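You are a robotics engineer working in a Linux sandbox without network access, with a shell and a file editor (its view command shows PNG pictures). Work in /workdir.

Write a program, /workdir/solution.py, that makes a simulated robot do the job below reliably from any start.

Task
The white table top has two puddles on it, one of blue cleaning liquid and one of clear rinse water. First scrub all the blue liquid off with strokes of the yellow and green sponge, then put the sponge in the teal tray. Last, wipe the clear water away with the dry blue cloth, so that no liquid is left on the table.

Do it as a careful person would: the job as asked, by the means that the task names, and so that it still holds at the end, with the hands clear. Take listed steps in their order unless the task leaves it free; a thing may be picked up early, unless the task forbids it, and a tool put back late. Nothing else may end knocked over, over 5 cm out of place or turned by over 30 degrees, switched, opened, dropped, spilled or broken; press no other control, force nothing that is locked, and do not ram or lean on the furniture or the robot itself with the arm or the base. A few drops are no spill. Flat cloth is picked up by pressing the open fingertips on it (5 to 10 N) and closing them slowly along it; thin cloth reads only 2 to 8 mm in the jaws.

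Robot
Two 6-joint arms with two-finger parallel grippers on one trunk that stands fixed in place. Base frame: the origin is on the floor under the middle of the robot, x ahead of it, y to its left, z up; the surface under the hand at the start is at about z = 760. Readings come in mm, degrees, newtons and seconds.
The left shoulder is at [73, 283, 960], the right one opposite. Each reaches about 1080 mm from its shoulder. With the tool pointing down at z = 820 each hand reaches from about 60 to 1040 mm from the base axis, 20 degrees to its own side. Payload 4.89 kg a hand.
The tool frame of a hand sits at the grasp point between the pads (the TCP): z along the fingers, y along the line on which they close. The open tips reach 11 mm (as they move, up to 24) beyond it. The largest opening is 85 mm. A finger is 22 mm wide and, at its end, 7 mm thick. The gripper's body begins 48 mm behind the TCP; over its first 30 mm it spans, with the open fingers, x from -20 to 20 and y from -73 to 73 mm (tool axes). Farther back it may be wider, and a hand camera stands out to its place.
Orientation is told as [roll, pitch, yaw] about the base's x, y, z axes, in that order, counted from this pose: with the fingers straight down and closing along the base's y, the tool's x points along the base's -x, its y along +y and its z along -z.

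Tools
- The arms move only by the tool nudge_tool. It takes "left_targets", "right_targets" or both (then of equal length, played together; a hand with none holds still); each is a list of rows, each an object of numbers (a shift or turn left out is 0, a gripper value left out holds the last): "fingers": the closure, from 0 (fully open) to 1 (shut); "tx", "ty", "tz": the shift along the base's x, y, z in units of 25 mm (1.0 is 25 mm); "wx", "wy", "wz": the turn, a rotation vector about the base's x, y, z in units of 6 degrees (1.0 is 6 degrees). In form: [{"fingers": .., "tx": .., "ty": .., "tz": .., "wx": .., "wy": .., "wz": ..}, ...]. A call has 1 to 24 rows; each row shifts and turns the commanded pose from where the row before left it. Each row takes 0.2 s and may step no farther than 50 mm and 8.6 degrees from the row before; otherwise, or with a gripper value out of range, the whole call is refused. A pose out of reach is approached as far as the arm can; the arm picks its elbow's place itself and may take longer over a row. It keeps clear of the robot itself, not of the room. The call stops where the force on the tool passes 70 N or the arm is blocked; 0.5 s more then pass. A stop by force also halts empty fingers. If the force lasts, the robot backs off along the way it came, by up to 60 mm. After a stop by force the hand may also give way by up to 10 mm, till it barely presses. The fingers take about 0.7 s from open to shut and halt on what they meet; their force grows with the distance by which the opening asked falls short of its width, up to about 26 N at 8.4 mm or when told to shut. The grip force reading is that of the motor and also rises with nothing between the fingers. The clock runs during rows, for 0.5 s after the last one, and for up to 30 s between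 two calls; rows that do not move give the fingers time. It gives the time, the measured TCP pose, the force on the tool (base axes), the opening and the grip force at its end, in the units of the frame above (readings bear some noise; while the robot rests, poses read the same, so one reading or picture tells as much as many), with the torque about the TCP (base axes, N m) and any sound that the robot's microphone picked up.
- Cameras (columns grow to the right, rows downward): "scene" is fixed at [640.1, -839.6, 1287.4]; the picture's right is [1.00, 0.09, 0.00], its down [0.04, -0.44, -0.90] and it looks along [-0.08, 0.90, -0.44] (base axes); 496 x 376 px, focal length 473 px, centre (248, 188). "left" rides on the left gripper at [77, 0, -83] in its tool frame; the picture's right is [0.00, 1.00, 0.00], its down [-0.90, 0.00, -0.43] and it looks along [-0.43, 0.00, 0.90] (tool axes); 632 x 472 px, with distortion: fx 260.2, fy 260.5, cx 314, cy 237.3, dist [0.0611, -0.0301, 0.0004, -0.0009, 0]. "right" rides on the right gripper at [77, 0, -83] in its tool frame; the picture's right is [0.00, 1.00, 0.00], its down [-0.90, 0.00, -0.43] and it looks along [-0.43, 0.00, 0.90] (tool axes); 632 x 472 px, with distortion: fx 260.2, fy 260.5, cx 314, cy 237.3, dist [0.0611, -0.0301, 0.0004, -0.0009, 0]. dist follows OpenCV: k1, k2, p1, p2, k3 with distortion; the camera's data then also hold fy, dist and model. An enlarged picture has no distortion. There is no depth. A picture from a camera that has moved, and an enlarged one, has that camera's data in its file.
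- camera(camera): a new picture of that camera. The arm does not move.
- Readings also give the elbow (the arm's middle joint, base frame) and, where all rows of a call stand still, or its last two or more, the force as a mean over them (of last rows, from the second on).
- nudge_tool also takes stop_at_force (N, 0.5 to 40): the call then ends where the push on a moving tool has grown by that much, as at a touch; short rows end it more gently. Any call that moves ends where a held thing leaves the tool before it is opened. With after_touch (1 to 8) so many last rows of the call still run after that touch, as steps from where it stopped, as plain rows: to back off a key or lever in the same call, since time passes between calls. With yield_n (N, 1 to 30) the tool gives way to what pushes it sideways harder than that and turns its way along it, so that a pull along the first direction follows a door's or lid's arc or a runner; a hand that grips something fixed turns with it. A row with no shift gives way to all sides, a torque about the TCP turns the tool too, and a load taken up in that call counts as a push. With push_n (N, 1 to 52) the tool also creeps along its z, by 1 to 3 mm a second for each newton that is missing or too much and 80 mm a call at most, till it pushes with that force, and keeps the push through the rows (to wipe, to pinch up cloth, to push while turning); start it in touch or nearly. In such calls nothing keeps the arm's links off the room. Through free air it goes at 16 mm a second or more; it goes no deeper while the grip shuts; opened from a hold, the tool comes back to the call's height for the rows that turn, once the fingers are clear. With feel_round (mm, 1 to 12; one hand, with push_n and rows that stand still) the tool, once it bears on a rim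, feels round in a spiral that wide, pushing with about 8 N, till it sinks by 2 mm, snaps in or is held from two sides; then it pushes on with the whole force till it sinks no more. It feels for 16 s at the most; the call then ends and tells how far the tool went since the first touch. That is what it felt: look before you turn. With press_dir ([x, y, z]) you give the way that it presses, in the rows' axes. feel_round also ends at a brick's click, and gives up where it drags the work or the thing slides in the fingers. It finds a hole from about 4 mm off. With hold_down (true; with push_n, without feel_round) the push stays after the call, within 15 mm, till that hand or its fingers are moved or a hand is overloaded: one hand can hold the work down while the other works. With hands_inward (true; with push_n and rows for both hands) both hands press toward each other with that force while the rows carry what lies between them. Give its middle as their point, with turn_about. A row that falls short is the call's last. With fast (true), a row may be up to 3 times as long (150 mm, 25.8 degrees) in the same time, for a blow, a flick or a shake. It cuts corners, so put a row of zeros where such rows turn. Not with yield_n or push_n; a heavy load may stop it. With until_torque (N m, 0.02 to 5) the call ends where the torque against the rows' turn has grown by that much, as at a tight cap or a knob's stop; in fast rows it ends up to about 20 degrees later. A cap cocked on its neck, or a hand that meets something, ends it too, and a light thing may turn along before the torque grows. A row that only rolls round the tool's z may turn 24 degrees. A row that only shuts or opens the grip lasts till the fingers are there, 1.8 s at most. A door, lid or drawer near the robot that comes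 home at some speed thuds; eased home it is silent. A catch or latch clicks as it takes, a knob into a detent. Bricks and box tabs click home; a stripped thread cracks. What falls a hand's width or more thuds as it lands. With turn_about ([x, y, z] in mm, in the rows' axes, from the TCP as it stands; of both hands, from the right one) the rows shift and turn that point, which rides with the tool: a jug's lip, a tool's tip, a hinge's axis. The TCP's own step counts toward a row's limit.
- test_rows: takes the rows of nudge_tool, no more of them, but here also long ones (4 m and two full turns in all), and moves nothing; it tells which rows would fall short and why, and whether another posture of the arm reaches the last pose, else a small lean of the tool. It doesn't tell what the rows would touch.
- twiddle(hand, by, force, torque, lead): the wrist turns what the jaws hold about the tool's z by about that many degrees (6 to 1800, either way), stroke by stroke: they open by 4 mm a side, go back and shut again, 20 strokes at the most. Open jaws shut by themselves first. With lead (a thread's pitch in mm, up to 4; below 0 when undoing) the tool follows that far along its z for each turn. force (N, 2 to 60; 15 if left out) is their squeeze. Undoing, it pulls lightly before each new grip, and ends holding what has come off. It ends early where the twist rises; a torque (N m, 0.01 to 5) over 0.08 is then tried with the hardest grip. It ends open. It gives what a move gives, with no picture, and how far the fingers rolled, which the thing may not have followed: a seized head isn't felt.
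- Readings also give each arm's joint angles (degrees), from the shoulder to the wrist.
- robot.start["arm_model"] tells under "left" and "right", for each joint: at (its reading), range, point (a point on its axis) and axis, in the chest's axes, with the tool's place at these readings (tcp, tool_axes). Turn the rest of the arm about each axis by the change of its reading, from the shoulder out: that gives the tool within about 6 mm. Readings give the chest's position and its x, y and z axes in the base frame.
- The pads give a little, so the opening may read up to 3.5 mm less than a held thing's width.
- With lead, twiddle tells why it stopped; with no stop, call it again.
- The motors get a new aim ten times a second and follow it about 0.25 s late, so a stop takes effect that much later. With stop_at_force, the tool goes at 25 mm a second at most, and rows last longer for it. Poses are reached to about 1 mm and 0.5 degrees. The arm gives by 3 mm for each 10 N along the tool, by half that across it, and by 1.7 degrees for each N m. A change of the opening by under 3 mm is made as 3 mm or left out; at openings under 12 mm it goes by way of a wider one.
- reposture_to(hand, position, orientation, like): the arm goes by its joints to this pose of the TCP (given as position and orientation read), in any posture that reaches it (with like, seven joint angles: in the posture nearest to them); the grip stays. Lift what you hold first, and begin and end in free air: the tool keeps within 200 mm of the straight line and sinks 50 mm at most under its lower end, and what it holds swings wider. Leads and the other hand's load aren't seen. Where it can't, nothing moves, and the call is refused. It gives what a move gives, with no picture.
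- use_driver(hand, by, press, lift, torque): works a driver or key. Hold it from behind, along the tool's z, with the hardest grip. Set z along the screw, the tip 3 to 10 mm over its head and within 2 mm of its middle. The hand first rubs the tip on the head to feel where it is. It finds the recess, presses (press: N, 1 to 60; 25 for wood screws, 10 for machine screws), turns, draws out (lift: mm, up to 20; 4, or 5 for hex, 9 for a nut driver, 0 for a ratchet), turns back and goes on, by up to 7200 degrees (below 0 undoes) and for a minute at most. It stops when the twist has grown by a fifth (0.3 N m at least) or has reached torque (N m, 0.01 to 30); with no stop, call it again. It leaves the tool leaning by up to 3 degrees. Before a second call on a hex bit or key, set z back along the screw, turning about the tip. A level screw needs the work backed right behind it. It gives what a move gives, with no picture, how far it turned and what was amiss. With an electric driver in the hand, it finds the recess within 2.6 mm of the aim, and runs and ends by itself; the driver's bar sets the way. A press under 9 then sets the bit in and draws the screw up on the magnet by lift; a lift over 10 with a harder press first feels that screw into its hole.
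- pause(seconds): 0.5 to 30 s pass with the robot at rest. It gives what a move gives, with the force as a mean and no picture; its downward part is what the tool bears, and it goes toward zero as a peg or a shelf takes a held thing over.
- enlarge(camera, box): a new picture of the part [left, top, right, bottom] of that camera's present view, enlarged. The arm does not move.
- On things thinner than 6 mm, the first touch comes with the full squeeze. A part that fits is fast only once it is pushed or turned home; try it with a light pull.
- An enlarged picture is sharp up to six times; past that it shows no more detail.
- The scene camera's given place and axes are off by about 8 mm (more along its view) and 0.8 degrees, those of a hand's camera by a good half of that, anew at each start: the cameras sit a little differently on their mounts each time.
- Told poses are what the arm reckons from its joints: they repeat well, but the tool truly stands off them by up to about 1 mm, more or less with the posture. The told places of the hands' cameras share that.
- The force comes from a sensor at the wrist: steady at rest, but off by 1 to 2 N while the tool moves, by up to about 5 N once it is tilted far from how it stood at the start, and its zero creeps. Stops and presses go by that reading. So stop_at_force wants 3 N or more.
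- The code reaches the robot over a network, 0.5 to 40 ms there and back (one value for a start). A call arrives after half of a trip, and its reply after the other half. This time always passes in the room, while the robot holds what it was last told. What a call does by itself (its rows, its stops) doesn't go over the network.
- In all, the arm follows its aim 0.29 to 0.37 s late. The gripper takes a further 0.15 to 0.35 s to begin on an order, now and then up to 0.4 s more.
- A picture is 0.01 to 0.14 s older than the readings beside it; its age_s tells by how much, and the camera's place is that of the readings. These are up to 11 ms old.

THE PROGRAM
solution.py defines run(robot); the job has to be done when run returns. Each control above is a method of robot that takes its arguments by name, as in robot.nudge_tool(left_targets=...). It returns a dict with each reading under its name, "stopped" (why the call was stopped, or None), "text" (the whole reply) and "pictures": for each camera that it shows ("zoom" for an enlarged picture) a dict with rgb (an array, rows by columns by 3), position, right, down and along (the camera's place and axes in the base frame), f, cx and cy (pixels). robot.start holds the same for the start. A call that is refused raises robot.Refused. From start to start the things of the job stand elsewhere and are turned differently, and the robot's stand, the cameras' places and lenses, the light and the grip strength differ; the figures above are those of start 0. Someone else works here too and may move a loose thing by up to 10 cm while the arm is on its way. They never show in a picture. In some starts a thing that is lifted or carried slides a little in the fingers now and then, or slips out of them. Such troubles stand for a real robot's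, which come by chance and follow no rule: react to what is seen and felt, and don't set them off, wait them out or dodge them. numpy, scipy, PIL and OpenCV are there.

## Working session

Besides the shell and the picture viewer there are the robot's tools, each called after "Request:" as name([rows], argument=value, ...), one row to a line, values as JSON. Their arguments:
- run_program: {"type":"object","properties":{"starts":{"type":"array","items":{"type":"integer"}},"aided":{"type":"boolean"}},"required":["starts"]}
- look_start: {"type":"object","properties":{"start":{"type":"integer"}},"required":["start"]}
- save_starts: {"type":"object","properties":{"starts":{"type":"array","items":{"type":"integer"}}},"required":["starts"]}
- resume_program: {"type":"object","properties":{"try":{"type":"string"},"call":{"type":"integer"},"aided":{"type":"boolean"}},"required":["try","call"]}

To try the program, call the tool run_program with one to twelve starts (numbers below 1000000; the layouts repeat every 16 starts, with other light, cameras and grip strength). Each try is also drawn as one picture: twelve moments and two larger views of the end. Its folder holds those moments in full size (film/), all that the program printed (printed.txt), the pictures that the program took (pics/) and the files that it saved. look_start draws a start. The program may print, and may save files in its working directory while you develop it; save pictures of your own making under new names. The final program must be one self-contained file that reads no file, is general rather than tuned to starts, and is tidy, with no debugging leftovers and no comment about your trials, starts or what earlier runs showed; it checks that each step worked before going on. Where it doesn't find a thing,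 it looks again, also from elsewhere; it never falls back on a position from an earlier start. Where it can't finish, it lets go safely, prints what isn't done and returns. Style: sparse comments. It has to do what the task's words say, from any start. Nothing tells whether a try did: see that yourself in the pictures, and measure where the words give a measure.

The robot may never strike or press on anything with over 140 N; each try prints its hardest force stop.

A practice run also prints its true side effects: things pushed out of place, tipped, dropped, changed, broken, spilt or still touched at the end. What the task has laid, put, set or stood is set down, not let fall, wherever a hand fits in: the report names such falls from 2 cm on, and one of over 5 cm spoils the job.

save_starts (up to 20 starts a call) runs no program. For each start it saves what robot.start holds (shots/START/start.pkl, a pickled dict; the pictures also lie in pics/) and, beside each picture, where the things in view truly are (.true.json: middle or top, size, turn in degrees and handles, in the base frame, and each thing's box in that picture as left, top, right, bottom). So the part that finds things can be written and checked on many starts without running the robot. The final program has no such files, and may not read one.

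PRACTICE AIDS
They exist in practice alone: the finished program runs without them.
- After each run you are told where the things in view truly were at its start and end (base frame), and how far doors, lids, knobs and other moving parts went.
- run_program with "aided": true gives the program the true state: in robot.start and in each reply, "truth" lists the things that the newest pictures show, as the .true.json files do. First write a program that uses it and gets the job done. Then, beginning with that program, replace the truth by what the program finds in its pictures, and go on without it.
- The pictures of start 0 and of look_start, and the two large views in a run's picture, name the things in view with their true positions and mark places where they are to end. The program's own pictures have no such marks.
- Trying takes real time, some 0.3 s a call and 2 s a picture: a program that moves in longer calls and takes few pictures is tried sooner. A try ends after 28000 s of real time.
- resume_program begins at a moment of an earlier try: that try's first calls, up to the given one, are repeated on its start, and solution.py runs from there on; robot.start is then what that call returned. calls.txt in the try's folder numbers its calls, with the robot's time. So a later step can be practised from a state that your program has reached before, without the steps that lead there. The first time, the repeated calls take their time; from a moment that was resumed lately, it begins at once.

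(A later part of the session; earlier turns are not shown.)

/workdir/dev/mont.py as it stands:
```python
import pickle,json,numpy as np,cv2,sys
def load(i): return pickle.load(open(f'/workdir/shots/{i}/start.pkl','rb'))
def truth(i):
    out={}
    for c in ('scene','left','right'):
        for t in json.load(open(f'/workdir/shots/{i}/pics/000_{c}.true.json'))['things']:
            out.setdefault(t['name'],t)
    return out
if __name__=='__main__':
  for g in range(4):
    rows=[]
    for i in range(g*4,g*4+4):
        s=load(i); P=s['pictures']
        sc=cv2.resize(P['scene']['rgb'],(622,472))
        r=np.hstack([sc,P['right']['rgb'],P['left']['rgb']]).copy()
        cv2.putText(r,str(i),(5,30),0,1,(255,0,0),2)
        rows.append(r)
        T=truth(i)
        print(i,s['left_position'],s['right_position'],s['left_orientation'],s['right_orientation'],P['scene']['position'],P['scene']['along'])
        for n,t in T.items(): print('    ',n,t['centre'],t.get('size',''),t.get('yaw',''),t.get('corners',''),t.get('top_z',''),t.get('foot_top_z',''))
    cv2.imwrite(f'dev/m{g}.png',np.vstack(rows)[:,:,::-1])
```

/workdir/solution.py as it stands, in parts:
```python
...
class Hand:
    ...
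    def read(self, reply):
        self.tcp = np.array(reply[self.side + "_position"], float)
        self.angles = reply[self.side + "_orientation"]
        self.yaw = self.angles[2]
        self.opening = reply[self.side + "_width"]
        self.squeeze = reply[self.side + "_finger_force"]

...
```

View /workdir/dev/t.png

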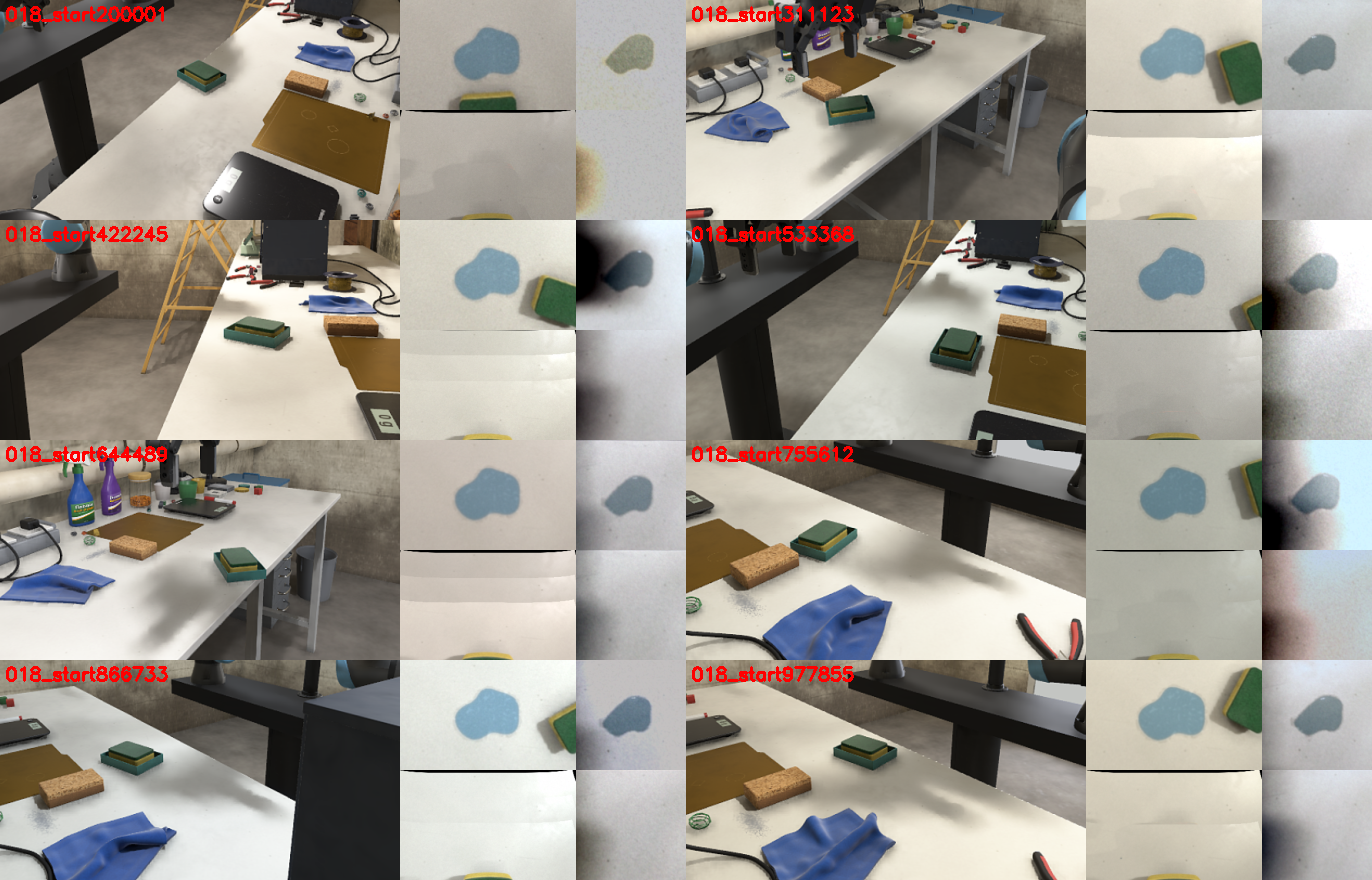

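```bash
cd /workdir/dev; python3 chk.py 017; cd ..; grep -n -E '^\s*#|print\(|^import|^from' solution.py; grep -c '"""' solution.py; grep -n -i -E 'truth|start [0-9]|trial|debug|open\(' solution.py; sed -n '/^def run/,$p' solution.py; python3 - <<'E'
import ast,re
s=open('/workdir/solution.py').read()
names=[n.name for n in ast.walk(ast.parse(s)) if isinstance(n,(ast.FunctionDef,ast.ClassDef))]
print('unused:',[n for n in names if len(re.findall(r'\b'+n+r'\b',s))<2], 'longest line',max(map(len,s.splitlines())))
E
```

```text
2:from collections import namedtuple
3:from itertools import chain
5:import cv2
6:import numpy as np
7:from scipy.optimize import least_squares
8:from scipy.spatial import cKDTree
9:from scipy.spatial.transform import Rotation
18:# Heights of the TCP when it grips the sponge, carries it, and draws the cloth along.
21:# Pictures are laid flat on a map of the table: rows along x, columns along y, 1 mm a cell.
100:def footprint(box, size):
105:    return not (footprint(sponge, SPONGE) & ~grow(footprint(tray, TRAY), 2)).any()
110:    return ((footprint(sponge, SPONGE) | footprint(sponge, JAWS)) & footprint(tray, TRAY)).sum() > 100
258:    # The dark gap between sponge and tray looks green too.
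319:    # This filter answers to a step, but not to the even slope of a shadow.
669:                # A high grip keeps the fingertips off the rim; it serves only to lay the sponge clear.
805:        print("The cloth does not lie where it was.")
834:        print("Stopped:", trouble)
841:            print("Stopped:", trouble)
842:    print("Not done: " + "; ".join(undone) if undone else "Done.")
33
def run(robot):
    job = Job(robot)
    steps = {"scrub off the blue liquid": job.clean_blue,
             "put the sponge in the tray": job.stow_sponge,
             "wipe away the water": job.dry_table}
    undone = list(steps)
    try:
        for name, step in steps.items():
            step()
            undone.remove(name)
    except (Unfinished, robot.Refused) as trouble:
        print("Stopped:", trouble)
    for hand in job.hands:
        try:
            if hand.load:
                hand.set_down()
            hand.park()
        except (Unfinished, robot.Refused) as trouble:
            print("Stopped:", trouble)
    print("Not done: " + "; ".join(undone) if undone else "Done.")
unused: [] longest line 116
```

View /workdir/dev/t.png

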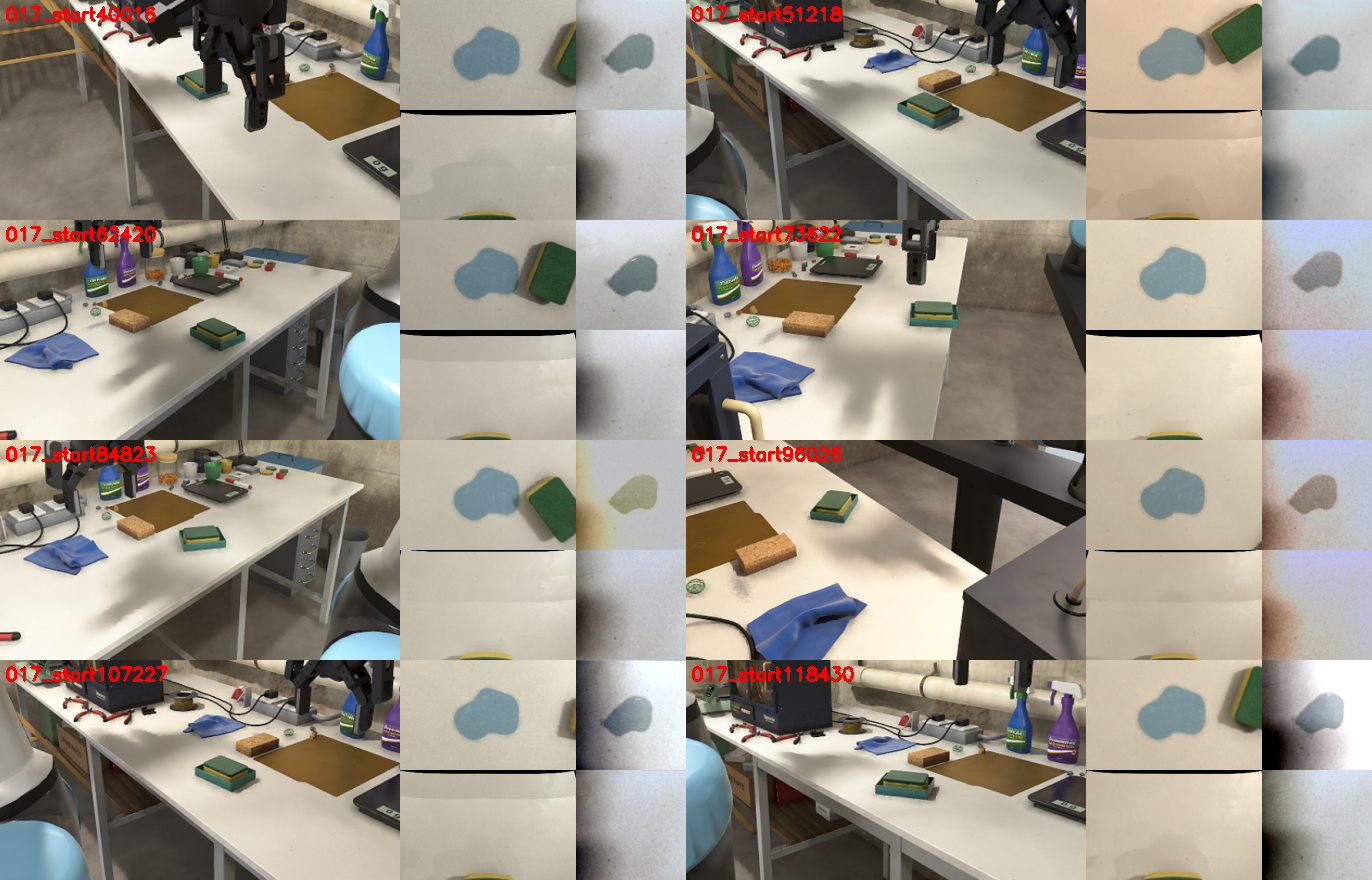

